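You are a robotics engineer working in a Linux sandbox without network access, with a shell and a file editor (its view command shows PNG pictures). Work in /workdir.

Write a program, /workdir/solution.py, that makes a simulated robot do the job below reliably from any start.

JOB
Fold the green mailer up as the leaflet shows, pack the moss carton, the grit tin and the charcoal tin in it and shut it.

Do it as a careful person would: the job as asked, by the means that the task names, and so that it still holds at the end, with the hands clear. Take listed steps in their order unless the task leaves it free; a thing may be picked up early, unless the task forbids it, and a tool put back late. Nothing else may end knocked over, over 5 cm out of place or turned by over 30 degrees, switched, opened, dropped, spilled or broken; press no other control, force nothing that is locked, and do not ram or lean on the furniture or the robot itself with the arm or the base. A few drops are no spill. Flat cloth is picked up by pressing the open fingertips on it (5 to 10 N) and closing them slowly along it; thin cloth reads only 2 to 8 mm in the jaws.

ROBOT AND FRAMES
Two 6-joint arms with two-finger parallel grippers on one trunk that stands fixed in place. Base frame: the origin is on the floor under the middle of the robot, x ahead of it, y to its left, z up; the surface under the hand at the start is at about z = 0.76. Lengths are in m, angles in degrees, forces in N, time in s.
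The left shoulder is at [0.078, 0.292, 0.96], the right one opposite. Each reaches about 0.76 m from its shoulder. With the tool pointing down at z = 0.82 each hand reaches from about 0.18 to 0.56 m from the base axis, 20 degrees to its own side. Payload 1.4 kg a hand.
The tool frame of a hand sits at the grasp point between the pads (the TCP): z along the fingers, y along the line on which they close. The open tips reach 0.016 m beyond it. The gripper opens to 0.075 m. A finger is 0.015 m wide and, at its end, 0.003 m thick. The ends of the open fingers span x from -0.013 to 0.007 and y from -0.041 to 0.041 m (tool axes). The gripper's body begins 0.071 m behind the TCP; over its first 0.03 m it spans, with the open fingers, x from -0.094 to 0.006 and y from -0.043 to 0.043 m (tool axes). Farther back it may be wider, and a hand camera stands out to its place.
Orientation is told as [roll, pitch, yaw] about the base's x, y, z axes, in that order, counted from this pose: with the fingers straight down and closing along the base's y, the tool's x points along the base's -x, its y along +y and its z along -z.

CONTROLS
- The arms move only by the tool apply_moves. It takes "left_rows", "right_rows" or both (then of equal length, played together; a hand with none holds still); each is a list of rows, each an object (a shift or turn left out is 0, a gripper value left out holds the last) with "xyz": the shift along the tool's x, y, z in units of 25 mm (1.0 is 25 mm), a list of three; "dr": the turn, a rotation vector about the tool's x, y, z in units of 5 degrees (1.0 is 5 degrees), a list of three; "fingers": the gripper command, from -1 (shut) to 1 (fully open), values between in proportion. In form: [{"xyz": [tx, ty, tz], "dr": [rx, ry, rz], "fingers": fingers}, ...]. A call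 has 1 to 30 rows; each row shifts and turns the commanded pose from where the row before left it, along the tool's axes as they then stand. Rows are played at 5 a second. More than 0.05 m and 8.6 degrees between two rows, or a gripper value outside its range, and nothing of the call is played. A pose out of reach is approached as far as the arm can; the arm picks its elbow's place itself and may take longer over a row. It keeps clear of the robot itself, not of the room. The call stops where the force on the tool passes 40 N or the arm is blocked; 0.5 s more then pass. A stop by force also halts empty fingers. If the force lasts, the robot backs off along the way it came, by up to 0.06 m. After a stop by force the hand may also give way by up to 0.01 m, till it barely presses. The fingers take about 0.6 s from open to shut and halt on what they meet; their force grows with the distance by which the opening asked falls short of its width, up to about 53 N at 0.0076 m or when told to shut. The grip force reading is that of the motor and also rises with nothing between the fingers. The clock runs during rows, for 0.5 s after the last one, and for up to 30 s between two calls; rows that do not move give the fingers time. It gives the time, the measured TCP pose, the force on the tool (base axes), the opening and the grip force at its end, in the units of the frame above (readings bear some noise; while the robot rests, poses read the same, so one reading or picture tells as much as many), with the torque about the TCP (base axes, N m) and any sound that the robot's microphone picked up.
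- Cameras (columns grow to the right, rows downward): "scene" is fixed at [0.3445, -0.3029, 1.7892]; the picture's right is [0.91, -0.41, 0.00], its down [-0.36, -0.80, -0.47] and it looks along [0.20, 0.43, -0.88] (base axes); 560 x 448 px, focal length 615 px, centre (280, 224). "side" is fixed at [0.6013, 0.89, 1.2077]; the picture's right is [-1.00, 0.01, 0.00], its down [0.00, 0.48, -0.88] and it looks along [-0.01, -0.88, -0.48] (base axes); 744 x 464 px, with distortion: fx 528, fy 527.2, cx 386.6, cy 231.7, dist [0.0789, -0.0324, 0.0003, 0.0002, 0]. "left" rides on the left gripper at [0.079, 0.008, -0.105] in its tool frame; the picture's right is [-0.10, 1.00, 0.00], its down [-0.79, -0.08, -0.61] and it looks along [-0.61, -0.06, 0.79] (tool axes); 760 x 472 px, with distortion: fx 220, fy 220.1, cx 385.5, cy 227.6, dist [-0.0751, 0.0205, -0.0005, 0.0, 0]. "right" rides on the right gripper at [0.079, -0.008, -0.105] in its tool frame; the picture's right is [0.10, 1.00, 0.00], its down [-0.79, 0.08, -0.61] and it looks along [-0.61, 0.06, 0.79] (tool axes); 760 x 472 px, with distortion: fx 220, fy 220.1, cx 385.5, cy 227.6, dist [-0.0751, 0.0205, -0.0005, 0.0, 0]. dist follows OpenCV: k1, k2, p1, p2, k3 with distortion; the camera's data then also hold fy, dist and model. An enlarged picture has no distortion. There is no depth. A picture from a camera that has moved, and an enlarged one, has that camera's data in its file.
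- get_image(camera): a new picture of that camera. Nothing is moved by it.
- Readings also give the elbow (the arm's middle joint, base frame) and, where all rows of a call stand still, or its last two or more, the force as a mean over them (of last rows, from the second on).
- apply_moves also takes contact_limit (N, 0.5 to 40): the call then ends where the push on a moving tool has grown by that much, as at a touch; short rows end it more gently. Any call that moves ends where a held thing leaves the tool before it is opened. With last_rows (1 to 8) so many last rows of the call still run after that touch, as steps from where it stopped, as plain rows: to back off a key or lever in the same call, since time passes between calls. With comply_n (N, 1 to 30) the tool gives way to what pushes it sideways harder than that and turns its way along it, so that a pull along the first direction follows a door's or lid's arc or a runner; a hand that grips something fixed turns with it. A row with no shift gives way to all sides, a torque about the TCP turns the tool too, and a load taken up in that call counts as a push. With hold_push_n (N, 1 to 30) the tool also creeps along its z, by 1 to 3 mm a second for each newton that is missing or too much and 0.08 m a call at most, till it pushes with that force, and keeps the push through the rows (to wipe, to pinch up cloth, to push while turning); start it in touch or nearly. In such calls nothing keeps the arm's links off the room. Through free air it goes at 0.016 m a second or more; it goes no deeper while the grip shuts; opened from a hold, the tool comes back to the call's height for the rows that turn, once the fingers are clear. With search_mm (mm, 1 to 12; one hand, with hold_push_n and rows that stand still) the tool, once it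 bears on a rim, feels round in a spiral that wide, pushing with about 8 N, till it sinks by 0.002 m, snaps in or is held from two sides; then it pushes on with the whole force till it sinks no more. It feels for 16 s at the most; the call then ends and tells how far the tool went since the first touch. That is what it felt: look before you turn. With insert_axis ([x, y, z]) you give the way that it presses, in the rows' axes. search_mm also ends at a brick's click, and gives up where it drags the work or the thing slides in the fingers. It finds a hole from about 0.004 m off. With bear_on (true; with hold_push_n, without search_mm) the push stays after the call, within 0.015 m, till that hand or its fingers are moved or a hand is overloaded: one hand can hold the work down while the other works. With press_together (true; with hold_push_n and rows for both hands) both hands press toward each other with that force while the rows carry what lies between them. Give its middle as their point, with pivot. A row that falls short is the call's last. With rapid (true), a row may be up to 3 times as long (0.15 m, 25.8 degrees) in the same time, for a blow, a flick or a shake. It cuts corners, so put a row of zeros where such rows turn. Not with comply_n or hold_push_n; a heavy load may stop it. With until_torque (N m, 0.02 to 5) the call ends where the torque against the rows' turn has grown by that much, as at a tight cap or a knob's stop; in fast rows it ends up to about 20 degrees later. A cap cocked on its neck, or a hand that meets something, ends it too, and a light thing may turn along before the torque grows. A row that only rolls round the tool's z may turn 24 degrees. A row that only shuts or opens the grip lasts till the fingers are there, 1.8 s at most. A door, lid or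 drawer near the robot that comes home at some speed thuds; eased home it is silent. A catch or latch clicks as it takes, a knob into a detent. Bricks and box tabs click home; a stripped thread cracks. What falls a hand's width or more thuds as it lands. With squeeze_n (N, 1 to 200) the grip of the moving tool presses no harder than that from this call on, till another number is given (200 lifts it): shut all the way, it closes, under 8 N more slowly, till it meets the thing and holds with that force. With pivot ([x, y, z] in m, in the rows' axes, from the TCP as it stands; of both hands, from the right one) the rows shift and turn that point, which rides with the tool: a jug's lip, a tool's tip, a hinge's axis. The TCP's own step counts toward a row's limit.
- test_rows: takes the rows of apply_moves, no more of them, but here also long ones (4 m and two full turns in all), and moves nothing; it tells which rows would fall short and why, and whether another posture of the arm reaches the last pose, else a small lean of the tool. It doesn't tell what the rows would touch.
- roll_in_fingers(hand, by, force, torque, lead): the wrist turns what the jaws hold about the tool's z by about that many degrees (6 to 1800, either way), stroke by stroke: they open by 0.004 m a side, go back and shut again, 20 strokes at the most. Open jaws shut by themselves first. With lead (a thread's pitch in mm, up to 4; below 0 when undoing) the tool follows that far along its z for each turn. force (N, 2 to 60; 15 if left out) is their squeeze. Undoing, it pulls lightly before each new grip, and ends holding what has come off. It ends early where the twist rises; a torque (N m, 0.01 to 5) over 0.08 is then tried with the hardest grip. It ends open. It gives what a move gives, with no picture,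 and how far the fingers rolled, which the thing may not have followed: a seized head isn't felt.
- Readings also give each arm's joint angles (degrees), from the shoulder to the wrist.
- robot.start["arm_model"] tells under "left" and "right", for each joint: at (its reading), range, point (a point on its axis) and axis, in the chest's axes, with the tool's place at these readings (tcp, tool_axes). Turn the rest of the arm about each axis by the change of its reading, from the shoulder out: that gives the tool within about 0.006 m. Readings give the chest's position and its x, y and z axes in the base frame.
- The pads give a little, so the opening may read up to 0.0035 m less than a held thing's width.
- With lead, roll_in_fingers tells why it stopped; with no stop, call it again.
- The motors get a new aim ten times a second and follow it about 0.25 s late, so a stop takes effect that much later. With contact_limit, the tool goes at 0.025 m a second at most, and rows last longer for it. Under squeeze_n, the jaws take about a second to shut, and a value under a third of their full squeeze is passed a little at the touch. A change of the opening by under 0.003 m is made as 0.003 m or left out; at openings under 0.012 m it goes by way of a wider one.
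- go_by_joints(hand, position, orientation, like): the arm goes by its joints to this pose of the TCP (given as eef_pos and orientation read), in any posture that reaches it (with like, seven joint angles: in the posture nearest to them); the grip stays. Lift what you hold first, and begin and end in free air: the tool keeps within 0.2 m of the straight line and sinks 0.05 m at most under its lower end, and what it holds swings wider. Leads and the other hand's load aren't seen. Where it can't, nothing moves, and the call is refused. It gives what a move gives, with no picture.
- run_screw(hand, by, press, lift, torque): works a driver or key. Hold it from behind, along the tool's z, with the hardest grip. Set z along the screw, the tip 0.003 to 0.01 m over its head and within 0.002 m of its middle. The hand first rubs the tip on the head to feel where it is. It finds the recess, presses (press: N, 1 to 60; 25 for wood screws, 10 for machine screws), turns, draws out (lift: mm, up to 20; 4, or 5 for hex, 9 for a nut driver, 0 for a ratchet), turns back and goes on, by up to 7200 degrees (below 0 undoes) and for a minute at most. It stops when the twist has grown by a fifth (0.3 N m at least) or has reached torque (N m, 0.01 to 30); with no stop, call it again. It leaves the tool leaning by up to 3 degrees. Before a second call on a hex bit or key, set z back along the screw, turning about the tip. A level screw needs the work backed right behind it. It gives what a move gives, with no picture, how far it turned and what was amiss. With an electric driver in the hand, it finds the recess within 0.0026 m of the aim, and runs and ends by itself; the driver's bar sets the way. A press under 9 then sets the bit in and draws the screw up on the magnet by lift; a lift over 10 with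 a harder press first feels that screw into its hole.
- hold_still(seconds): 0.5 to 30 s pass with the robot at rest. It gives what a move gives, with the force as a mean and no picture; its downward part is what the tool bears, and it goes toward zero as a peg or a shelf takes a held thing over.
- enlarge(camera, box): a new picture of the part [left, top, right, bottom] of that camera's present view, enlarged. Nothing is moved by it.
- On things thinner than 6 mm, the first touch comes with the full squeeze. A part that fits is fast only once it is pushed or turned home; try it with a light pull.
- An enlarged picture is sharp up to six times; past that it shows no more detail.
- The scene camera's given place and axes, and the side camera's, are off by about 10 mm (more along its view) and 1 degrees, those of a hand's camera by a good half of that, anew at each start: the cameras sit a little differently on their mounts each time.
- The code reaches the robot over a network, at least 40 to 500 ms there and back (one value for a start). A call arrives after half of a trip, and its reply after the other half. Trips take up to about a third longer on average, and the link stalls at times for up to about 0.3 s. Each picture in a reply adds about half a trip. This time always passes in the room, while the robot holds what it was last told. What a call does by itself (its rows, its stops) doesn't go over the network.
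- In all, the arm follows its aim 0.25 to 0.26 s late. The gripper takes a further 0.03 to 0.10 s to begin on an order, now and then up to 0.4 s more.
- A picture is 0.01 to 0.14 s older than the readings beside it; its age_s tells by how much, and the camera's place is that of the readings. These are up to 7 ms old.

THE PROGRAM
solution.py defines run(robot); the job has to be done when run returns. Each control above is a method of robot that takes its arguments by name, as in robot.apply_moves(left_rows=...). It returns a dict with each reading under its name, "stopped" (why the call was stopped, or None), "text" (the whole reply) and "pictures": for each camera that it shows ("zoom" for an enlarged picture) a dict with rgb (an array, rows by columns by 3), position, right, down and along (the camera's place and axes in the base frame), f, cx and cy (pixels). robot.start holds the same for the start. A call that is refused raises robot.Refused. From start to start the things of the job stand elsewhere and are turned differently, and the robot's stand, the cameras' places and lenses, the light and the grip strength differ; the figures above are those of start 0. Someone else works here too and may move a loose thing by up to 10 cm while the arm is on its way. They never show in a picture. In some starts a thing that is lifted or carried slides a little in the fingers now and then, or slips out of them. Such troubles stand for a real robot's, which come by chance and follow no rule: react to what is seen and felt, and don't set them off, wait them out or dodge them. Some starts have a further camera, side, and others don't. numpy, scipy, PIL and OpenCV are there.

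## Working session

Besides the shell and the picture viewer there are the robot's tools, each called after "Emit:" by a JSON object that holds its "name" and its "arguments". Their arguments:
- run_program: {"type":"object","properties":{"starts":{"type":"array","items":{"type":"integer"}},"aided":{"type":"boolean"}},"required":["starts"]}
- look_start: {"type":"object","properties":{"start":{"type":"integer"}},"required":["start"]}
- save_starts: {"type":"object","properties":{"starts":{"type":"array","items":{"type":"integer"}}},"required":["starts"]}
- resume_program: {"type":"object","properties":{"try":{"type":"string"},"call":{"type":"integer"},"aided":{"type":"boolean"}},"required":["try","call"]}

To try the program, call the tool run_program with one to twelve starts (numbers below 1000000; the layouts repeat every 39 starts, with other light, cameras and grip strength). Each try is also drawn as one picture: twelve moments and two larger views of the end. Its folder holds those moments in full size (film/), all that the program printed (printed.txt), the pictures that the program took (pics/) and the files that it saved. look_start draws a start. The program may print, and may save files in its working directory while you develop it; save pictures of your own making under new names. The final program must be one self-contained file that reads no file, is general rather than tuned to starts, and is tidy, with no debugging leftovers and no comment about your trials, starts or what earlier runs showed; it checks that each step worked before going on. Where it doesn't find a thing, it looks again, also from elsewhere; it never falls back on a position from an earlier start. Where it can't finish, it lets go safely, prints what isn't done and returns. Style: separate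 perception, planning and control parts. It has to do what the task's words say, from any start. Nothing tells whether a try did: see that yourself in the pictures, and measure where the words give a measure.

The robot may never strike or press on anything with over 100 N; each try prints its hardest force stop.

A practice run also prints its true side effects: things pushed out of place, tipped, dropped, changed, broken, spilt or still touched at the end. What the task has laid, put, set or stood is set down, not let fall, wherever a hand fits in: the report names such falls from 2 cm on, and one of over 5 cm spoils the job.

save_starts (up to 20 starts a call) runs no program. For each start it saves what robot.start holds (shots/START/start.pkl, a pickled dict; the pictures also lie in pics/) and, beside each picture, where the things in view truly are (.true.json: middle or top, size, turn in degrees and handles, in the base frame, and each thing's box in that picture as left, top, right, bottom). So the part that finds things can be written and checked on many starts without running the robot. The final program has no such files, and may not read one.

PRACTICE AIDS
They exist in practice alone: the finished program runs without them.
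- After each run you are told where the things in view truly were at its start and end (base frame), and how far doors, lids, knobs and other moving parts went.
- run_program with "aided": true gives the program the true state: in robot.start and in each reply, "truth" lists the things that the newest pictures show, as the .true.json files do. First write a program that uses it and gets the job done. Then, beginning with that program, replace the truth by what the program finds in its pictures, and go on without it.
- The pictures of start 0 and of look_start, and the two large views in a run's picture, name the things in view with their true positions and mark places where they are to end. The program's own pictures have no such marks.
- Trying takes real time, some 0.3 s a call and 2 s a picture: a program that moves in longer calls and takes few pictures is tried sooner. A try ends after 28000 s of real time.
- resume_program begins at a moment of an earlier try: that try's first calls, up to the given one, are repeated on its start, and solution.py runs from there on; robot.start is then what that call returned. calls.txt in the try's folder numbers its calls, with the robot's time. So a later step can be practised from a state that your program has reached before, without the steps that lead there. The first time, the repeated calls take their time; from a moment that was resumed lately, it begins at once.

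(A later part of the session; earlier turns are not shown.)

```bash
cd /workdir; cat src/a_geo.py; cat dev.py; cat mk
```

```text
"""Fold the green mailer, pack the three goods in it and shut it.

Parts: geometry and models, perception, planning, control, and the job itself.
Lengths are in metres and angles in degrees. The mailer's own frame has its origin under the
middle of its floor, with u (x) toward the lid, v (y) to the left and z up.
"""
import collections
import contextlib
import functools
import itertools
import re

import cv2
import numpy as np
from scipy.optimize import least_squares
from scipy.sparse.csgraph import dijkstra

# ======================================================================================
# Geometry and models
# ======================================================================================

SIDE = {'left': 1, 'right': -1}
OTHER = {'left': 'right', 'right': 'left'}
X, Y, Z = np.eye(3)
TABLE = 0.72
TABLE_WIDTH = 0.92
TRAY = np.array([0.13, 0.0575])
TRAY_FLOOR = 0.006
GOODS = {'moss carton': (0.072, 0.046, 0.020), 'grit tin': (0.062, 0.042, 0.019),
         'charcoal tin': (0.051, 0.051, 0.021)}
ROUND = ['charcoal tin']
TRAY_SLOTS = {'grit tin': -0.082, 'moss carton': 0., 'charcoal tin': 0.082}


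class Trouble(Exception):
    """A step could not be done."""


class NoWay(Trouble):
    """No move could be planned for a step."""


class Moved(Trouble):
    """A thing is no longer where a move was planned for it."""


def mm(*values):
    return np.array(values, float) / 1000


def norm(v):
    return np.linalg.norm(v, axis=-1)


def limited(v, length):
    return unit(v) * min(norm(v), length)


def unit(v):
    v = np.asarray(v, float)
    return v / np.maximum(norm(v), 1e-12)[..., None]


def sind(angle):
    return np.sin(np.radians(angle))


def cosd(angle):
    return np.cos(np.radians(angle))


def turn(axis, angle):
    """Rotation matrices about one axis, for an angle or an array of angles."""
    cross = np.cross(np.eye(3), unit(axis))
    angle = np.asarray(angle, float)[..., None, None]
    return np.eye(3) + sind(angle) * cross + (1 - cosd(angle)) * (cross @ cross)


def frame(rotation=np.eye(3), place=np.zeros(3)):
    rotation, place = np.asarray(rotation), np.asarray(place)
    pose = np.zeros(np.broadcast_shapes(rotation.shape[:-2], place.shape[:-1]) + (4, 4))
    pose[..., :3, :3], pose[..., :3, 3], pose[..., 3, 3] = rotation, place, 1
    return pose


def rotate(rotation, vector):
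    return (rotation[..., :3, :3] @ np.asarray(vector, float)[..., None])[..., 0]


def carry(pose, point):
    return rotate(pose, point) + pose[..., :3, 3]


def inverse(pose):
    back = np.swapaxes(pose[..., :3, :3], -1, -2)
    return frame(back, -rotate(back, pose[..., :3, 3]))


def hinge(point, axis, angle):
    """The motion that turns about a line."""
    rotation = turn(axis, angle)
    return frame(rotation, point - rotate(rotation, point))


def motion(shift_and_turn):
    """A pose from a shift and a rotation vector in degrees."""
    spin = np.asarray(shift_and_turn[3:], float)
    return frame(cv2.Rodrigues(np.radians(spin))[0], shift_and_turn[:3])


def difference(start, end):
    """The shift and rotation vector that lead from one pose to another, in the first's axes."""
    step = inverse(start) @ end
    return np.r_[step[:3, 3], np.degrees(cv2.Rodrigues(step[:3, :3].copy())[0].ravel())]


def blend(start, end, share):
    return start @ motion(difference(start, end) * share)


def on_table(x, y, yaw):
    return frame(turn(Z, yaw), [x, y, TABLE])


def yaw_of(pose):
    return np.degrees(np.arctan2(pose[1, 0], pose[0, 0]))


def wrap(angle, period=360):
    return (angle + period / 2) % period - period / 2


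def beads(start, end, radius, count):
    """A row of spheres (x, y, z, radius) in metres, from millimetres."""
    return np.c_[np.linspace(start, end, count), np.full(count, radius)] / 1000


TIP = mm(0, 0, 16)
PALM = mm(6, 0, -63)
WIDE = 0.075
FINGER_BALLS = np.array([
    (-4, 1.5, 14.5, 1.7), (4, 1.5, 14.5, 1.7), (4, 2, 6, 2.3), (-4, 2, 6, 2.3), (-12, 2, 6, 2.3),
    (3, 3, -4, 3.3), (-8, 3, -4, 3.3), (-19, 3, -4, 3.3), (1, 4, -16, 5), (-13, 4, -16, 5),
    (-27, 4, -16, 5), (-1, 6, -30, 7.5), (-19, 6, -30, 7.5), (-37, 6, -30, 7.5), (-3, 10, -45, 10),
    (-20, 10, -45, 10), (-37, 10, -45, 10), (-54, 10, -47, 10), (-4, 12, -59, 11),
    (-24, 12, -59, 11), (-44, 12, -59, 11), (-65, 12, -58, 11), (-85, 12, -61, 10)]) / 1000
HAND_BALLS = np.vstack([
    *[beads([-82, y, -74], [-7, y, -74], 16, 4) for y in (-27, 0, 27)],
    beads([-44, 0, -140], [-44, 0, -95], 30, 3), beads([-83, 0, -97], [-83, 0, -97], 17, 1),
    beads([-10, 0, -122], [60, 0, -122], 9, 6), beads([85, 0, -121], [85, 0, -121], 21, 1)])
FINGERS = 2 * len(FINGER_BALLS)
GRIPPER = FINGERS + len(HAND_BALLS)


def gripper_balls(opening):
    """Spheres that fill the gripper, in the tool frame; the fingers come first."""
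    finger = FINGER_BALLS + [0, opening / 2, 0, 0]
    return np.vstack([finger, finger * [1, -1, 1, 1], HAND_BALLS])


class Arm:
    """Kinematics of one arm, with the errors of its readings once they are measured."""

    LOW = np.array([-148, -88, 2, -88, 2, -118.])
    HIGH = np.array([173, 118, 175, 88, 178, 118.])
    DRAWN_AT = np.array([0, 0, 90, 90, 90, 0.])
    DOWN = np.diag([-1., 1, -1])
    STIFFNESS = np.radians([80, 80, 80, 10, 10, 10])  # N m per degree, seen by the readings
    SAG = np.array([0.06, 0.06, 0.08, 0.3, 0.3, 0.3])  # degrees per N m, not seen by them
    FRICTION = np.array([0.1, 0.3, 0.15, 0.15, 0.18, 0.2])  # degrees by which joints stick
    MASSES = ((1, mm(80, 0, 1100), 1.4), (2, mm(200, 0, 1284), 1.0), (3, mm(360, 0, 1250), 0.47),
              (4, mm(325, 0, 1200), 0.4), (5, mm(315, 0, 1120), 0.7))
    LINK_BALLS = (
        (4, beads([325, 0, 1210], [325, 0, 1190], 32, 2)),
        (3, np.r_[beads([360, 0, 1275], [375, 0, 1240], 32, 2),
                  beads([375, 0, 1210], [400, 0, 1210], 38, 2)]),
        (2, np.r_[beads([325, -12, 1284], [325, 12, 1284], 36, 2),
                  beads([290, 0, 1284], [160, 0, 1284], 36, 4),
                  beads([120, 0, 1280], [80, 0, 1224], 45, 2)]),
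        (1, beads([80, 0, 1224], [80, 0, 1066], 42, 4)))

    def __init__(self, hand):
        self.side = side = SIDE[hand]
        self.across = mm(0, 300 * side, 0)
        self.pivots = self.across + mm([60, 0, 919], [80, 0, 960], [80, 0, 1224], [325, 0, 1284],
                                       [325, 0, 1210], [325, 0, 1210])
        self.axes = np.array([-side * Z, Y, Y, Y, side * X, side * Z])
        self.flange = frame(self.DOWN, self.across + mm(281, 0, 1043.7))
        self.offsets = np.zeros(6)
        self.base = np.eye(4)
        self.mount = None

    def links(self, joints):
        poses, pose = [], np.eye(4)
        for i in range(6):
            pose = pose @ hinge(self.pivots[i], self.axes[i], joints[..., i] - self.DRAWN_AT[i])
            poses.append(pose)
        return np.stack(poses, -3)

    def forward(self, joints):
        return self.links(joints)[..., 5, :, :] @ self.flange

    def solve(self, pose):
        """Joint angles of the ideal arm for tool poses; NaN where they are out of reach."""
        wrist = carry(pose, mm(-44, 0, -166.3)) - self.across - mm(60, 0, 960)
        heading = np.degrees(np.arctan2(wrist[..., 1], wrist[..., 0]))
        rotation = turn(Z, -heading) @ pose[..., :3, :3]
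        pitch = np.degrees(np.arctan2(-rotation[..., 0, 2], -rotation[..., 2, 2]))
        roll = np.degrees(np.arcsin(np.clip(rotation[..., 1, 2], -1, 1)))
        rest = turn(X, -roll) @ turn(Y, -pitch) @ rotation @ self.DOWN
        spin = np.degrees(np.arctan2(rest[..., 1, 0], rest[..., 0, 0]))
        out = norm(wrist[..., :2]) - 0.02 + 0.074 * sind(pitch)
        up = wrist[..., 2] + 0.074 * cosd(pitch)
        upper, fore = 0.264, np.hypot(0.245, 0.06)
        cosine = (out ** 2 + up ** 2 - upper ** 2 - fore ** 2) / (2 * upper * fore)
        bend = np.arccos(np.where(abs(cosine) <= 1, cosine, np.nan))
        shoulder = np.degrees(np.arctan2(out, up)
                              - np.arctan2(fore * np.sin(bend), upper + fore * np.cos(bend)))
        elbow = np.degrees(bend + np.arctan2(0.06, 0.245))
        return np.stack([-self.side * heading, shoulder, elbow, 180 + pitch - shoulder - elbow,
                         90 + self.side * roll, self.side * spin], -1)

    def torques(self, joints, force=np.zeros(3), point=TIP):
        """Joint torques of the arm's weight, and of a force on a point of the tool."""
        links = self.links(joints)
        pivots, axes = carry(links, self.pivots), rotate(links, self.axes)

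        def moments(place, load):
            return (np.cross(place[..., None, :] - pivots, load[..., None, :]) * axes).sum(-1)

        weight = sum(moments(carry(links[..., i, :, :], centre + self.across), -9.81 * mass * Z)
                     * (np.arange(6) <= i) for i, centre, mass in self.MASSES)
        return weight, moments(carry(links[..., 5, :, :] @ self.flange, point), np.asarray(force))

    def true_joints(self, read_pose, force=np.zeros(3)):
        joints = self.solve(read_pose)
        return joints + self.offsets + self.SAG * sum(self.torques(joints, force))

    def true_pose(self, read_pose, force=np.zeros(3)):
        return self.base @ self.forward(self.true_joints(read_pose, force))

    def joints_at(self, pose):
        return self.solve(inverse(self.base) @ pose)

    def motor_aim(self, pose, push=np.zeros(3), point=TIP):
        """The motors' aim that rests the tool at a true pose while it pushes with a force."""
        joints = self.joints_at(pose)
        weight, load = self.torques(joints, push, point)
        return joints - self.offsets - self.SAG * (weight - load) + load / self.STIFFNESS

    def exerted(self, aim, joints, point=TIP):
        """The force with which a point of the tool pushes, by how far the joints trail their aim."""
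        levers = np.stack([self.torques(joints, axis, point)[1] for axis in np.eye(3)], 1)
        return np.linalg.lstsq(levers / (self.STIFFNESS * self.FRICTION)[:, None],
                               (aim - joints) / self.FRICTION, rcond=None)[0]

    def leeway(self, aim):
        """Degrees left to the nearest joint limit or to the stretched elbow."""
        room = np.minimum(aim - self.LOW, self.HIGH - aim).min(-1)
        return np.nan_to_num(np.minimum(room, (aim[..., 2] - 20) / 2), nan=-90)

    def balls(self, joints, opening):
        """Centres and radii of the spheres that fill gripper and arm."""
        links = self.base @ self.links(joints)
        parts = [(links[..., 5, :, :] @ self.flange, gripper_balls(opening))]
        parts += [(links[..., i, :, :], balls + [*self.across, 0]) for i, balls in self.LINK_BALLS]
        centres = [balls[:, :3] @ np.swapaxes(pose[..., :3, :3], -1, -2) + pose[..., None, :3, 3]
                   for pose, balls in parts]
        return np.concatenate(centres, -2), np.concatenate([balls[:, 3] for _, balls in parts])


CARD = 0.003


class Panel:
    """A flat piece of the mailer: its parent, hinge and outline as they lie in the blank."""

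    def __init__(self, parent, point, axis, outline):
        self.parent = parent
        self.point, self.axis = mm(*point, 0), np.array([*axis, 0.])
        self.outline = np.c_[mm(*outline), np.zeros(len(outline))]
        self.normals = np.cross(unit(np.roll(self.outline, -1, 0) - self.outline), Z)
        self.reach = (self.outline * self.normals).sum(1)

    def outside(self, points):
        """How far points, given in the panel's frame, lie beyond its outline."""
        return (points @ self.normals.T - self.reach).max(-1)


def mailer_panels():
    def band(u0, u1, v):
        return [(u0, -v), (u1, -v), (u1, v), (u0, v)]

    def strip(v0, v1, u0, u1):
        return [(-u0, v0), (u0, v0), (u1, v1), (-u1, v1)]

    tuck = [(230.5, 77.5), (268, 77.5), (278, 74.5), (285, 67.5), (288, 58)]
    ear = [(60, 90), (118.8, 90), (117.2, 117), (103.6, 142.5), (63.5, 142.5), (60, 139)]
    wing = [(123.5, 83), (223, 83), (203.5, 137.7), (169, 137.7), (152.5, 126.3), (137.5, 113),
            (127.5, 98)]
    panels = {
        'floor': Panel(None, (56.5, 0), (0, 1), band(-56.5, 56.5, 93.3)),
        'front': Panel('floor', (-56.5, 0), (0, 1), band(-120.7, -56.5, 90)),
        'back': Panel('floor', (56.5, 0), (0, -1), band(56.5, 121.5, 90)),
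        'lid': Panel('back', (121.5, 0), (0, -1), band(121.5, 230.5, 83)),
        'tuck': Panel('lid', (230.5, 0), (0, -1), [(u, -v) for u, v in tuck] + tuck[::-1])}
    paired = {
        'front ear': ('front', 90, [(-u, v) for u, v in ear[::-1]]),
        'back ear': ('back', 90, ear),
        'outer': ('floor', 93.3, strip(93.3, 158.3, 57.5, 57.5)),
        'top': ('outer', 158.3, strip(158.3, 165.2, 54, 54)),
        'inner': ('top', 165.2, strip(165.2, 227.6, 54, 50.6)),
        'wing': ('lid', 83, wing)}
    for hand, side in SIDE.items():
        for name, (parent, v, outline) in paired.items():
            panels[f'{hand} {name}'] = Panel(
                f'{hand} {parent}' if parent in paired else parent, (0, side * v), (side, 0),
                [(u, side * w) for u, w in outline[::side]])
    return panels


PANELS = mailer_panels()


class Mailer:
    """The mailer's pose and the angles of its creases (0 is flat); the floor's angle is how far it has tipped back."""

    def __init__(self, pose, angles=None):
        self.pose = pose
        self.angles = dict.fromkeys(PANELS, 0.) | (angles or {})
        self.frames, lying = {}, pose @ frame(place=CARD / 2 * Z)
        for name, panel in PANELS.items():
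            self.frames[name] = self.frames.get(panel.parent, lying) @ hinge(panel.point, panel.axis, self.angles[name])

    @property
    def level(self):
        return self.folded({'floor': 0})

    def folded(self, angles):
        return Mailer(self.pose, self.angles | angles)

    def moved(self, pose):
        return Mailer(pose, self.angles)

    def at(self, u, v, z=0, panel=None):
        """A place in millimetres of the mailer's frame, or of a panel as it lay in the blank."""
        return carry(self.frames[panel] if panel else self.pose, mm(u, v, z))

    def along(self, direction):
        return rotate(self.pose, direction)

    def distance(self, pose):
        """How far the floor's corners lie from where they would lie in another pose."""
        corners = PANELS['floor'].outline
        return norm(carry(self.pose, corners) - carry(pose, corners)).max()


# ---- dev hooks ----
import pickle,io,base64,zlib,traceback,time
np.set_printoptions(suppress=True,linewidth=220,precision=1)
_log=open('log.txt','a')
def log(*a): _log.write(' '.join(map(str,a))+'\n'); _log.flush()
SHORT={'front wall':'front','back wall':'back','lid':'lid','tuck flap':'tuck'}
for _h in SIDE:
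    for _a,_b in (('front ear',)*2,('back ear',)*2,('outer wall','outer'),('wall top','top'),('inner wall','inner'),('lid wing','wing')): SHORT[f'{_h} {_a}']=f'{_h} {_b}'
def ab(n): return ''.join(w[0] for w in n.split()) if ' ' in n else n[:2].upper()
def show(A): return ' '.join(('%s=%.1f' if n in('lid','back') and A.get('lid',0)>70 or n[-3:] in('ter','top','ner') and A.get(n.split()[0]+' inner',0)>85 else '%s=%.0f')%(ab(n),a) for n,a in A.items() if abs(a)>=1.5)
class Spy:
    def __init__(s,r,n=0): s.r=r; s.n=n; s.start=r.start; s.Refused=r.Refused; s.truth={}; s.t=0; s.pic=None; s.note(r.start)
    def note(s,x):
        for t in x.get('truth',[]): s.truth[t['name']]=t
        s.t=x.get('time_s',s.t)
        if x.get('pictures'): s.pic=list(x['pictures'].values())[0]
    def __getattr__(s,name):
        def f(**k):
            x=getattr(s.r,name)(**k); s.n+=1; s.note(x)
            if name in('apply_moves','hold_still'):
                for k2 in x:
                    if k2 not in('text','pictures','truth','stopped','time_s') and not k2.startswith(('left','right','chest','stopped')): log('   KEY',s.n,k2,x[k2])
                for l in x['text'].split('\n'):
                    if not l.startswith(('left_','right_','time_s','chest','left joints','right joints')): log('   TXT',s.n,l[:200])
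            return x
        return f
class Pk(pickle.Pickler):
    def persistent_id(s,o):
        if isinstance(o,Spy): return '@robot'
        if isinstance(o,type) and globals().get(o.__name__) is o: return o.__name__
class Un(pickle.Unpickler):
    def persistent_load(s,p): return s.robot if p=='@robot' else globals()[p]
FAILS=[]; DONE=[]
_send=Hands.send
def send(s,**k):
    r=_send(s,**k)
    if r: log('   STOP',s.robot.n,r[:150],*[(h[0],np.round(s.reading[h+'_wrist_force']).tolist(),s.push[h].round().tolist()) for h in SIDE])
    return r
Hands.send=send
_anchor=Hands.anchor
def anchor(s,h,p):
    d=difference(s.aim[h],s.read_pose(h)); _anchor(s,h,p); log('   anchor',s.robot.n,h[0],d[:3]*1000,d[3:],s.reading['stopped'] or '')
Hands.anchor=anchor
_follow=Hands.follow
def follow(s,*st,**k):
    try: _follow(s,*st,**k)
    finally:
        for x in st:
            w=x.ways[-1]; B=inverse((w.mailer or JOB.mailer).pose); fn=[f.name for f in traceback.extract_stack()][-3:-1]
            tr=''
            if PEEK and fn[-1] in PEEK:
                s.robot.truth={}; JOB.close_up(JOB.mailer.at(20,0,50),80); m,miss,t=JOB.true_mailer()
                tr='| box %s %.0f %s'%((B@m.pose)[:2,3]*1000,yaw_of(B@m.pose),show({n:a for n,a in m.angles.items() if ab(n) not in miss and not any(n in side_parts(h) for h in JOB.latched)}))
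            log('   %d %s %s'%(s.robot.n,fn[-1],x.hand[0]),np.round(carry(B,w.place)*1000).astype(int),'err',rotate(B,s.tip(x.hand,w.point)-carry(x.poses[-1],w.point))*1000,'P',rotate(B,s.force(x.hand,w.point)),'op %.1f'%(1000*s.width(x.hand)),tr)
Hands.follow=follow
_sight=sight_mailer
def sight_mailer(views,expected,spreads,ranges):
    r=_sight(views,expected,spreads,ranges); m,miss,t=JOB.true_mailer()
    pickle.dump(dict(call=JOB.hands.robot.n,views=[(v.tag,v.pose,v.blockers) for v in views],truth=(m.pose,m.angles),expected=(expected.pose,expected.angles),got=(r.mailer.pose,r.mailer.angles),spreads=spreads,ranges=ranges,missing=miss),open('looks.pkl','ab'))
    return r
_view=Hands.view
def view(s,c,box=None):
    v=_view(s,c,box); v.tag=(s.robot.n,c if box is None else 'zoom'); return v
Hands.view=view
_locate=locate_good
def locate_good(views,name,pose,room,mailer):
    p,q=_locate(views,name,pose,room,mailer); t=JOB.hands.robot.truth.get(name); I=inverse(mailer.pose)
    log('    good',name[:4],len(views),'q%.2f'%q,np.round(carry(I,p[:3,3])[:2]*1000),'%.0f'%wrap(yaw_of(I@p),180),*(['err',(p[:2,3]-carry(JOB.gauge,t['centre'])[:2])*1000,'%.0f'%wrap(yaw_of(p)-t['yaw'],180),'z%.0f'%(1000*(t['foot_top_z'][0]-TABLE)),t['tilt']] if t else []))
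    return p,q
class DevJob(Job):
    gauge=np.eye(4)
    def true_mailer(s):
        R=s.hands.robot; t=R.truth.get('green mailer')
        pose=s.gauge@on_table(*t['centre'][:2],t['yaw']+90) if t else s.mailer.pose
        A={SHORT[n[13:]]:t['now'] for n,t in R.truth.items() if n[13:] in SHORT and 'now' in t}
        return Mailer(pose,s.mailer.angles|A),[ab(n) for n in s.mailer.angles if n not in A],t
    def survey(s):
        R=s.hands.robot; Job.survey(s); t=R.truth.get('green mailer')
        if t: s.gauge=s.mailer.pose@inverse(on_table(*t['centre'][:2],t['yaw']+90)); log('  gauge',difference(on_table(*t['centre'][:2],t['yaw']+90),s.mailer.pose)*[1e3,1e3,1e3,1,1,1],'table %.3f %.3f'%(s.room.front,s.room.left))
    def look(s,*a):
        R=s.hands.robot; R.truth={}; e=s.mailer
        try: s.last=0; s.last=Job.look(s,*a)
        finally:
            m,miss,t=s.true_mailer(); d=difference(m.pose,s.mailer.pose); A=s.mailer.angles
            E=' '.join('%s=%.0f%s'%(ab(n),A[n],'?' if ab(n) in miss else '(%.0f)'%m.angles[n] if abs(m.angles[n]-A[n])>3 else '') for n in A if (abs(A[n])>3 or abs(m.angles[n])>3) and not(any(n in side_parts(h) for h in s.latched) and abs(m.angles[n]-A[n])<4))
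            log('%d %.0fs LOOK ag%.2f'%(R.n,R.t,s.last),np.round(s.mailer.pose[:2,3]*1000).astype(int),'%.0f'%yaw_of(s.mailer.pose),'e%.1f/%.1f'%(norm(d[:2])*1000,d[5]) if t else 'e?','mv%.0f'%(s.mailer.distance(e.pose)*1000),'TILT%s'%t['tilt'] if t and t['tilt'] else '',E)
    def recover(s): log('  RECOVER',s.hands.robot.n); Job.recover(s)
    def attempt(s,step):
        R=s.hands.robot; s.hands.reading={k:v for k,v in s.hands.reading.items() if k not in('pictures','truth')}
        if R.t>LIMIT or step.goal.startswith(LAST) or len(FAILS)>3 or DONE.count(step.goal)>3: raise Over
        DONE.append(step.goal)
        if CKPT:
            V=s.views; s.views=[]; k=vars(s.scene).copy()
            for n in('excess','greenness','light'): setattr(s.scene,n,None)
            s.scene.rgb=np.zeros(s.scene.rgb.shape,bool)
            with open(f'ck_{R.n}.pkl','wb') as f: Pk(f).dump((s,R.n))
            vars(s.scene).update(k); s.views=V
        log('==',step.goal,R.n,'%.0fs'%R.t,'real %.0f'%(time.time()-T0)); act=step.action
        def action():
            try: act()
            except Trouble as e: FAILS.append(e); log('FAILED',R.n,repr(e)[:160],[f.name for f in traceback.extract_tb(e.__traceback__)][1:]); raise
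        return Job.attempt(s,step._replace(action=action))
_Job=Job
def run(robot):
    global JOB,T0,print
    spy=Spy(robot); T0=time.time(); print=lambda *a:None
    if CHECK:
        u=Un(io.BytesIO(zlib.decompress(base64.b64decode(CHECK)))); u.robot=spy; JOB,spy.n=u.load(); JOB.hands.reading=robot.start
    else: JOB=DevJob(spy)
    try: JOB.work(); JOB.release(); log('DONE',spy.n,'%.0fs'%spy.t,'real %.0f'%(time.time()-T0))
    except Over: log('OVER',spy.n,'%.0fs'%spy.t,'real %.0f'%(time.time()-T0))
    except Exception as e: log('GAVE UP',repr(e) if isinstance(e,Trouble) else traceback.format_exc()[-900:])
#!/usr/bin/env python3
# ./mk final | ./mk "goal to stop before"|end LIMIT_S [run-prefix call] [-q]
import sys,glob,base64,zlib,os
a=[x for x in sys.argv[1:] if x!='-q']; s=''.join(open(f).read() for f in sorted(glob.glob('src/*.py')))
if a[0]!='final':
    ck=''
    if len(a)>2:
        f=glob.glob(f'runs/{a[2]}*/ck_{a[3]}.pkl')[0]; ck=base64.b64encode(zlib.compress(open(f,'rb').read())).decode(); print(f)
    peek=[] if '-q' in sys.argv else ['latch','roll_over','bend_tuck','curl_wing','shut']
    s+=f'\nLAST={a[0]!r}\nLIMIT={a[1]}\nPEEK={peek}\nCKPT=True\nCHECK={ck!r}\n'+open('dev.py').read()+(open('exp.py').read() if os.path.exists('exp.py') else '')
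compile(s,'solution.py','exec'); open('solution.py','w').write(s)
```

```bash
cd /workdir; ls runs | tail -15; cat lg; cat sm
```

```text
064_start15
064_start20
064_start4
064_start7
064_start9
065_start0
065_start1
065_start11
065_start12
065_start15
065_start19
065_start20
065_start4
065_start6
065_start7
#!/bin/bash
# ./lg RUN FROM_CALL TO_CALL
python3 - "$@" <<'P'
import sys,glob,re
f=glob.glob(f'/workdir/runs/{sys.argv[1]}/log.txt')[0]; a,b=int(sys.argv[2]),int(sys.argv[3]); n=0; last=''
for l in open(f):
    if 'TXT' in l or 'KEY' in l or 'VAR' in l: continue
    m=re.match(r'\s*(?:STOP |FAILED |RECOVER )?(\d+) ',l+' ') or re.search(r'^== .* (\d+) \d+s',l)
    if m: n=int(m.group(1))
    if not a<=n<=b: continue
    l=re.sub(r'\(the readings are from after.*?now the mea\w*| real \d+|stopped in |the force on the tool passed its limit|, *-?0\.0(?=,)','',l.strip()); l=re.sub(r' +',' ',l).replace('[ ','[').replace('. ]',']').replace(' ]',']')
    l=re.sub(r'(err|P) \[([^\]]*)\]',lambda m:m.group(1)[0]+'['+' '.join('%.0f'%float(x) if m.group(1)=='err' or abs(float(x))>5 else '%.1f'%float(x) for x in m.group(2).split())+']',l).replace('-0 ','0 ').replace('-0]','0]')
    l=re.sub(r" B \[[^]]*\]","",l)
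    if l.startswith('FAILED'): l=re.sub(r"Bump\(.*? \[","Bump [",l)
    if 'LOOK' in l:
        k=re.sub(r'.*mv[01] ','',l) if re.search(r'mv[01]\b',l) else l
        if k==last or re.search(r'mv0$',l): continue
        last=k
    print(l[:170])
P
#!/bin/bash
# ./sm RUNPREFIX : steps and failures of each start on one line each
for d in runs/$1*/; do echo "--- $d"; grep "==\|FAILED\|GAVE\|OVER\|DONE\|STOP" $d/log.txt | python3 -c "
import sys,re
o=[]
for l in sys.stdin:
    if l.startswith('=='):
        m=re.match(r'== (.*) (\d+) (\d+)s',l); o.append(''.join(w[0] for w in m[1].split() if w!='the')[:4]+m[2])
    elif 'STOP' in l: o.append('[STOP %s]'%' '.join(l.split()[1:2]+l.split()[6:14]))
    else: o.append('['+re.sub(r'the |\'|Trouble','',l.strip())[:130]+']')
print(' '.join(o))"; done
```

```bash
cd /workdir; ./sm 065 | cut -c1-900
```

```text
--- runs/065_start0/
fmag0 rfw38 [STOP 43 (left hand): the force on the tool passed] [FAILED 43 Bump(stopped in row 14 (left hand): force on tool passed its limit at 40 N (readings are from after stop); commanded pos] [RECOVER 43] rfw54 smwb106 ll127 ll154 [FAILED 161 NoWay(no hand gets at place) [lift_back, options, ranked]] [RECOVER 161] smwb169 ll183 [FAILED 187 NoWay(no hand gets at place) [lift_back, options, ranked]] [RECOVER 187] smwb195 ll208 rbw235 sfwu254 tlbe261 tlfe286 trbe294 trfe323 rrsw332 lriw344 [STOP 369 (right hand): the arm was blocked; the commanded] [FAILED 370 Bump(stopped in row 21 (right hand): arm was blocked; commanded pose is now measured one) [roll_over, latch, follow, fo] [RECOVER 370] [OVER 388 696s real 2440]
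--- runs/065_start1/
fmag0 rfw38 smwb101 ll122 rbw149 sfwu168 tlbe175 tlfe201 trbe209 trfe237 rrsw245 lriw257 [STOP 286 (right hand): the held thing left the tool;] [FAILED 318 (tabs have not clicked into their slots) [roll_over]] [RECOVER 318] lriw331 [FAILED 356 (tabs have not clicked into their slots) [roll_over]] [RECOVER 356] lriw367 [FAILED 392 (tabs have not clicked into their slots) [roll_over]] [RECOVER 392] lriw404 [FAILED 429 (tabs have not clicked into their slots) [roll_over]] [RECOVER 429] [OVER 441 718s real 2794]
--- runs/065_start11/
fmag0 rfw39 smwb93 ll114 rbw141 sfwu159 tlbe166 tlfe191 trbe199 trfe226 rrsw233 lriw245 [STOP 270 (right hand): the arm was blocked; the commanded] [FAILED 271 Bump(stopped in row 17 (right hand): arm was blocked; commanded pose is now measured one) [roll_over, latch, follow, fo] [RECOVER 271] lriw285 rlsw324 lliw345 fg372 pmc374 pgt393 pct412 btf431 brw456 blw466 blw496 blw507 sl517 sl563 sl595 sl625 [OVER 655 1035s real 3855]
--- runs/065_start12/
fmag0 rfw39 smwb104 ll125 ll152 ll182 rbw212 sfwu230 tlbe238 tlfe265 trbe273 trfe299 rrsw307 lriw319 [STOP 346 (right hand): the arm was blocked; the commanded] [FAILED 347 Bump(stopped in row 8 (right hand): arm was blocked; commanded pose is now measured one) [roll_over, latch, follow, fol] [RECOVER 347] [STOP 353 (right hand): the held thing left the tool;] smwb366 [FAILED 374 (mailer is not seen as it should be) [set_out, release, look, look]] [RECOVER 374] smwb388 [FAILED 396 (mailer is not seen as it should be) [set_out, release, look, look]] [RECOVER 396] smwb410 [FAILED 418 (mailer is not seen as it should be) [set_out, release, look, look]] [RECOVER 418] [OVER 432 812s real 2988]
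--- runs/065_start15/
fmag0 rfw38 [STOP 60 (left hand): the force on the tool passed] [FAILED 60 Bump(stopped in row 2 (left hand): force on tool passed its limit at 40 N (readings are from after stop); commanded pose] [RECOVER 60] rfw71 smwb110 ll131 rbw158 sfwu176 tlbe183 tlfe208 trbe216 trfe245 rrsw252 lriw264 rlsw304 lliw326 fg353 pmc355 pgt374 pct393 [FAILED 395 Moved(charcoal tin has been moved) [pack, pick_up]] [RECOVER 395] fg404 pct406 btf425 brw450 blw460 [STOP 476 (right hand): the arm was blocked; the commanded] [FAILED 476 Bump(stopped in row 15 (right hand): arm was blocked; commanded pose is now measured one) [curl_wing, hold_rim, bear_do] [RECOVER 476] blw489 sl510 sl556 sl589 sl621 [OVER 653 1037s real 3570]
--- runs/065_start19/
fmag0 rfw38 smwb98 ll118 rbw145 sfwu164 tlbe171 tlfe196 trbe203 trfe231 rrsw239 lriw251 [STOP 288 (right hand): the held thing left the tool;] [STOP 297 (right hand): the held thing left the tool;] [FAILED 313 (tabs have not clicked into their slots) [roll_over]] [RECOVER 313] lriw326 [FAILED 351 (tabs have not clicked into their slots) [roll_over]] [RECOVER 351] lriw362 [FAILED 387 (tabs have not clicked into their slots) [roll_over]] [RECOVER 387] lriw398 [FAILED 423 (tabs have not clicked into their slots) [roll_over]] [RECOVER 423] [OVER 434 670s real 2544]
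--- runs/065_start20/
fmag0 rfw38 [STOP 45 (left hand): the force on the tool passed] [FAILED 45 Bump(stopped in row 15 (left hand): force on tool passed its limit at 40 N (readings are from after stop); commanded pos] [RECOVER 45] rfw56 rfw78 smwb109 ll128 rbw155 sfwu173 tlbe181 tlfe206 trbe215 trfe242 rrsw249 lriw261 smwb301 rlsw315 lliw340 fg369 pmc371 pmc387 pgt406 pgt422 pct441 btf460 brw485 blw495 blw525 blw536 sl546 [STOP 587 (right hand): the held thing left the tool;] smwb595 sl609 [DONE 651 1006s real 3750]
--- runs/065_start4/
fmag0 rfw38 smwb77 ll98 rbw125 sfwu144 tlbe151 tlfe178 trbe185 trfe211 rrsw220 lriw232 [STOP 277 (right hand): the held thing left the tool;] [STOP 286 (right hand): the held thing left the tool;] [FAILED 294 (tabs have not clicked into their slots) [roll_over]] [RECOVER 294] lriw307 [FAILED 332 (tabs have not clicked into their slots) [roll_over]] [RECOVER 332] lriw343 [FAILED 368 (tabs have not clicked into their slots) [roll_over]] [RECOVER 368] lriw379 [FAILED 404 (tabs have not clicked into their slots) [roll_over]] [RECOVER 404] [OVER 415 890s real 3156]
--- runs/065_start6/
fmag0 rfw38 smwb101 [FAILED 102 Bump(a pose was out of reach) [set_out, release, park, go, travel, play]] [RECOVER 102] smwb113 ll127 rbw155 sfwu173 tlbe180 tlfe207 trbe215 trfe244 rrsw251 lriw263 [FAILED 263 NoWay(no hand gets at place) [roll_over, options, ranked]] [RECOVER 263] smwb275 lriw289 rlsw348 lliw370 fg400 pmc402 pgt422 pct442 btf462 brw487 blw497 [FAILED 498 Bump(a pose was out of reach) [curl_wing, hold_rim, release, park, go, travel, play]] [RECOVER 498] blw509 [FAILED 509 NoWay(no hand gets at place) [curl_wing, hold_rim, wing_options, finger_options, ranked]] [RECOVER 509] [OVER 517 900s real 3181]
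--- runs/065_start7/
fmag0 rfw38 rfw100 smwb131 ll152 rbw179 sfwu197 tlbe204 tlfe230 trbe238 trfe265 rrsw272 lriw284 [STOP 329 (right hand): the held thing left the tool;] [STOP 338 (right hand): the held thing left the tool;] [FAILED 346 (tabs have not clicked into their slots) [roll_over]] [RECOVER 346] lriw359 [FAILED 384 (tabs have not clicked into their slots) [roll_over]] [RECOVER 384] smwb395 lriw409 [FAILED 438 (tabs have not clicked into their slots) [roll_over]] [RECOVER 438] trbe449 [FAILED 460 NoWay(no hand gets at place) [turn_ear, first_of]] [RECOVER 460] [OVER 470 767s real 2749]
```

```bash
cd /workdir; for s in 1 11; do echo "--- $s"; ./lg 065_start$s $([ $s = 1 ] && echo "257 318" || echo "245 324") | cut -c1-200; done
```

```text
--- 1
257 445s LOOK ag0.76 [404 52] 11 e1.1/0.2 mv3 FR=90 BA=60 lfe=99(92) lbe=87 rfe=93 rbe=91 ro=46
== lock the right inner wall 257 445s
260 roll_over r [20 -56 70] e[-1 0 4] P[2.4 0.9 -6] op 44.1 | box [0.9 -0.5] 0 FR=89 BA=60 lfe=92 lbe=87 rfe=92 rbe=98 ro=90 rt=60 ri=33
261 let_go l [-56 45 38] e[1 -1 1] P[-0.4 0.5 1.9] op 2.3
263 let_go l [-55 45 87] e[0 1 -3] P[-0.3 0.5 1.6] op 32.4
266 462s LOOK ag0.86 [404 52] 11 e0.7/0.4 mv1 FR=90 BA=60 lfe=93 lbe=87 rfe=90 rbe=97 ro=91 rt=63(60) ri=31
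270 467s LOOK ag0.87 [404 52] 11 e1.0/0.4 mv0 FR=89 BA=60 lfe=92? lbe=88 rfe=90 rbe=97 ro=91 rt=64(60) ri=31
271 grip l [45 92 49] e[1 -1 2] P[0.3 -0.1 -2.0] op 32.4
273 run l [21 91 35] e[8 -3 8] P[-0.7 -0.3 0.0] op 2.0
274 bear_down l [21 91 35] e[8 -5 8] P[-0.8 0.0 -8] op 2.0
277 476s LOOK ag0.56 [409 53] 10 e1.9/-0.3 mv8 TILT2 FR=84? BA=91? lfe=93 lbe=88(92) rfe=90 rbe=96(90) ro=91 rt=66 ri=32
279 roll_over r [20 -72 22] e[6 0 7] P[1.9 -0.8 -3.8] op 26.9 | box [-1.1 0.9] 1 lfe=92 lbe=90 rfe=92 rbe=90 ro=90.1 rt=67.1 ri=96.4 rw=-2
281 latch r [20 -90 16] e[4 2 10] P[1.8 0.4 -3.3] op 8.6 | box [-1.1 0.9] 1 lfe=92 lbe=91 rfe=90 rbe=90 ro=90.0 rt=68.4 ri=111.6 rw=-2
283 latch r [-39 -91 70] e[6 4 4] P[-1.0 -0.7 -20] op 9.0 | box [-1.1 0.9] 1 BA=91 lfe=92 lbe=91 rfe=90 rbe=90 ro=90.0 rt=68.3 ri=111.7
285 latch r [-39 -91 70] e[4 6 3] P[-0.8 -1.3 -24] op 14.0 | box [-1.1 0.9] 1 BA=91 lfe=92 lbe=91 rfe=90 rbe=90 ro=89.6 rt=71.1 ri=103.5
STOP 286 row 6 (right hand): the held thing left the tool; the commanded pose is now the measured one ('l', [1.0, -1.0], [-0.0, -8.0]) ('r', [-1.0, 1.0, 1.0], [0.0, 0.0])
288 latch r [-39 -91 70] e[3 1 1] P[-0.7 -0.1 0.0] op 12.1 | box [-1.1 0.9] 1 BA=91 lfe=92 lbe=91 rfe=90 rbe=90 ro=89.8 rt=67.4 ri=109.4
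290 latch r [-39 -91 70] e[3 0 1] P[-0.9 -0.0 0.2] op 8.6 | box [-1.1 0.9] 1 BA=91 lfe=92 lbe=91 rfe=90 rbe=90 ro=90.1 rt=68.0 ri=112.0
292 latch r [-39 -91 70] e[3 2 3] P[-1.2 -1.0 -22] op 8.6 | box [-1.1 0.9] 1 BA=91 lfe=92 lbe=91 rfe=90 rbe=90 ro=90.0 rt=68.1 ri=111.9
294 latch r [-39 -91 70] e[4 4 3] P[-1.0 -1.3 -24] op 12.5 | box [-1.1 0.9] 1 BA=91 lfe=92 lbe=91 rfe=90 rbe=90 ro=89.7 rt=69.6 ri=106.8
296 latch r [-39 -91 70] e[3 1 1] P[-0.9 -0.2 0.4] op 12.9 | box [-1.2 -0.1] 1 BA=91 lfe=92 lbe=91 rfe=90 rbe=90 ro=89.8 rt=69.4 ri=107.1
298 latch r [-39 -91 70] e[2 2 0] P[-0.3 0.0 -0.8] op 8.6 | box [-1.1 0.9] 1 BA=91 lfe=92 lbe=91 rfe=90 rbe=90 ro=90.0 rt=69.1 ri=111.0
300 latch r [-39 -91 70] e[4 3 3] P[-0.8 -1.0 -23] op 8.6 | box [-1.2 -0.1] 1 BA=91 lfe=92 lbe=91 rfe=90 rbe=90 ro=90.0 rt=69.0 ri=111.1
302 latch r [-39 -91 70] e[3 4 3] P[-0.0 -1.1 -25] op 12.9 | box [-1.2 -0.1] 1 BA=91 lfe=92 lbe=91 rfe=90 rbe=90 ro=89.7 rt=69.7 ri=106.9
304 latch r [-39 -91 70] e[2 2 1] P[0.4 0.0 -1.0] op 12.9 | box [-1.2 -0.1] 1 BA=91 lfe=92 lbe=91 rfe=90 rbe=90 ro=89.8 rt=69.3 ri=107.1
306 latch r [-39 -91 70] e[2 1 1] P[0.8 0.5 -1.4] op 8.6 | box [-1.1 0.9] 1 BA=91 lfe=92 lbe=91 rfe=90 rbe=90 ro=90.0 rt=69.2 ri=110.9
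308 latch r [-39 -91 70] e[2 2 3] P[-0.9 -1.1 -23] op 9.0 | box [-1.1 0.9] 1 BA=91 lfe=92 lbe=91 rfe=90 rbe=90 ro=90.0 rt=69.2 ri=110.8
310 latch r [-39 -91 70] e[3 4 3] P[-1.0 -1.6 -23] op 14.0 | box [-1.1 0.9] 1 BA=91 lfe=92 lbe=91 rfe=90 rbe=90 ro=89.6 rt=71.3 ri=103.1
312 latch r [-39 -91 70] e[2 2 1] P[0.1 -0.4 0.1] op 12.5 | box [-1.1 0.9] 1 BA=91 lfe=92 lbe=91 rfe=90 rbe=90 ro=89.8 rt=69.5 ri=106.7
314 latch r [-39 -91 70] e[1 1 0] P[0.3 0.0 -0.6] op 8.6 | box [-1.1 0.9] 1 BA=91 lfe=92 lbe=91 rfe=90 rbe=90 ro=90.0 rt=68.5 ri=111.6
316 latch r [20 -90 16] e[2 3 2] P[-0.4 -0.5 0.7] op 30.4 | box [-1.1 0.9] 1 BA=91 lfe=92 lbe=91 rfe=90 rbe=90 ro=89.3 rt=64.8 ri=101.2
318 roll_over r [20 -90 86] e[-4 -2 -7] P[-1.1 -0.2 2.4] op 30.4 | box [-1.2 -0.1] 1 lfe=92 lbe=91 rfe=88 rbe=89 ro=63 rt=41 ri=68
FAILED 318 Trouble('the tabs have not clicked into their slots') ['roll_over']
RECOVER 318
--- 11
245 444s LOOK ag0.79 [437 180] 1 e1.2/-0.7 mv5 FR=90 BA=60 lfe=94 lbe=83 rfe=89 rbe=92 ro=38 ri=5(1)
== lock the right inner wall 245 444s
248 roll_over r [20 -56 70] e[0 -4 5] P[1.3 1.3 -4.8] op 41.4 | box [-1. -0.6] 1 FR=89 BA=60 lfe=91 lbe=84 rfe=90 rbe=98 ro=90 rt=62 ri=27
249 let_go l [-57 45 37] e[2 1 0] P[-0.3 -0.2 -0.6] op 2.4
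251 let_go l [-55 45 87] e[-1 1 -3] P[-0.2 0.2 0.8] op 32.4
254 459s LOOK ag0.86 [438 180] 1 e1.6/-0.7 mv1 FR=90 BA=60 lfe=92 lbe=83 rfe=90 rbe=98 ro=90 rt=62 ri=29
258 464s LOOK ag0.79 [438 180] 2 e1.7/-0.5 mv0 FR=90 BA=61 lfe=91? lbe=84 rfe=89 rbe=99 ro=91 rt=63 ri=28
259 grip l [44 94 49] e[-1 0 -3] P[-0.2 0.1 1.3] op 32.4
261 run l [21 91 35] e[3 0 0] P[-3.7 0.1 5] op 2.1
262 bear_down l [21 91 35] e[4 -1 1] P[-2.9 0.2 -4.1] op 2.1
265 474s LOOK ag0.59 [439 182] 1 e1.6/0.4 mv2 TILT1 FR=91? BA=90? lfe=92 lbe=90 rfe=90 rbe=98(92) ro=90 rt=66 ri=28
267 roll_over r [20 -72 22] e[9 1 12] P[0.9 -0.5 -3.9] op 27.0 | box [-2.6 0.7] 1 lfe=91 lbe=89 rfe=90 rbe=92 ro=89.5 rt=71.5 ri=87.6
269 latch r [20 -90 16] e[6 1 13] P[0.8 0.9 -2.6] op 8.7 | box [-2.6 0.7] 1 lfe=91 lbe=89 rfe=90 rbe=90 ro=90.0 rt=69.8 ri=110.3
STOP 270 row 17 (right hand): the arm was blocked; the commanded pose is now the measured one ('l', [0.0, -0.0], [-0.0, -8.0]) ('r', [-1.0, -0.0], [-0.0, -20.0])
271 latch r [-39 -90 70] e[6 2 1] P[0.0 0.0 0.0] op 9.3 | box [-0.6 1.6] 1 BA=91 lfe=91 lbe=90 rfe=90 rbe=90 ro=89.8 rt=74.9 ri=105.3
FAILED 271 Bump ['roll_over', 'latch', 'follow', 'follow', 'play']
RECOVER 271
276 487s LOOK ag0.74 [438 180] 2 e0.6/-0.5 mv2 FR=88? BA=89 lfe=85(91) lbe=91(84) rfe=90 rbe=98(90) ro=91 rt=66(74) ri=28(105)
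anchor 278 l [-1.3 -0.2 0.6] [0. 1.4 0.3]
279 ease r [11 -86 56] e[-5 -4 -12] P[-0.4 -0.3 2.1] op 23.4
280 ease r [-9 -90 81] e[-4 -4 -12] P[-0.7 -0.3 2.7] op 23.4
anchor 282 r [-7.4 -0. -0.4] [1.3 2. -0.4]
285 519s LOOK ag0.86 [434 168] 2 e0.5/-0.9 mv13 FR=87 BA=87 lfe=91 lbe=85 rfe=90? rbe=98? ro=90? rt=79? ri=30?
== lock the right inner wall 285 519s
289 527s LOOK ag0.82 [434 169] 2 e0.9/-0.8 mv1 FR=87 BA=87 lfe=92 lbe=85 rfe=90? rbe=97? ro=89? rt=80(74) ri=32?
290 grip l [24 93 38] e[0 1 2] P[0.9 -0.2 -1.3] op 32.1
292 run l [21 91 35] e[2 0 4] P[1.7 -0.2 -0.9] op 2.1
293 bear_down l [21 91 35] e[4 0 5] P[0.5 -0.1 -8] op 2.1
296 536s LOOK ag0.77 [434 170] 3 e1.0/-0.4 mv3 TILT1 FR=87 BA=89 lfe=91 lbe=89 rfe=91? rbe=98? ro=89? rt=85(73) ri=34(106)
299 roll_over r [20 -54 57] e[-11 -19 -19] P[-0.2 -0.4 0.3] op 44.4 | box [0. -0.] 0 lfe=91 lbe=89 rfe=90 rbe=90 ro=89.8 rt=73.2 ri=105.9
302 545s LOOK ag0.62 [434 170] 3 e0.3/-0.1 mv1 FR=87? BA=90? lfe=91 lbe=89 rfe=90 rbe=90 ro=90 rt=67(73) ri=35(106)
304 roll_over r [20 -72 22] e[-2 -14 -4] P[1.1 -0.0 -1.0] op 27.3 | box [-0.1 -0.8] 1 BA=91 lfe=91 lbe=89 rfe=90 rbe=90 ro=89.8 rt=73.4 ri=105.7
306 latch r [20 -90 16] e[-2 -2 2] P[0.4 0.2 0.5] op 8.4 | box [0.7 -2.8] 1 BA=91 lfe=91 lbe=88 rfe=90 rbe=90 ro=90.0 rt=74.5 ri=105.8
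308 latch r [-39 -90 70] e[0 1 2] P[0.9 1.1 -22] op 9.3 | box [0.7 -2.8] 1 BA=91 lfe=91 lbe=88 rfe=90 rbe=90 ro=90.0 rt=78.7 ri=101.6
310 latch r [-39 -90 70] e[0 0 0] P[0.5 0.6 -26] op 12.3 | box [0.7 -2.8] 1 BA=91 lfe=91 lbe=88 rfe=90 rbe=90 ro=89.6 rt=91.3 ri=89.1
312 latch r [-39 -90 70] e[-1 -2 -1] P[0.4 0.6 -0.5] op 12.3 | box [0.7 -2.8] 1 BA=91 lfe=91 lbe=88 rfe=90 rbe=90 ro=89.6 rt=90.8 ri=89.1
314 latch r [20 -90 16] e[-1 -1 0] P[0.5 0.4 -0.4] op 30.3 | box [0.7 -2.8] 1 BA=91 lfe=91 lbe=88 rfe=90 rbe=90 ro=89.6 rt=90.3 ri=89.1
316 roll_over r [20 -90 86] e[0 -2 -6] P[-0.2 0.1 0.5] op 30.3 | box [0.7 -2.8] 1 lfe=91 lbe=88 rfe=90 rbe=90 ro=89.6 rt=90.3 ri=89.1
318 let_go l [21 91 35] e[2 0 4] P[1.3 0.0 -1.7] op 2.1
320 let_go l [18 91 84] e[-2 -1 -3] P[-1.8 0.2 2.3] op 32.1
324 577s LOOK ag0.84 [436 167] 4 e0.7/-0.2 mv5 FR=88 BA=91 lfe=90 lbe=85
== raise the left side wall 324 577s
```

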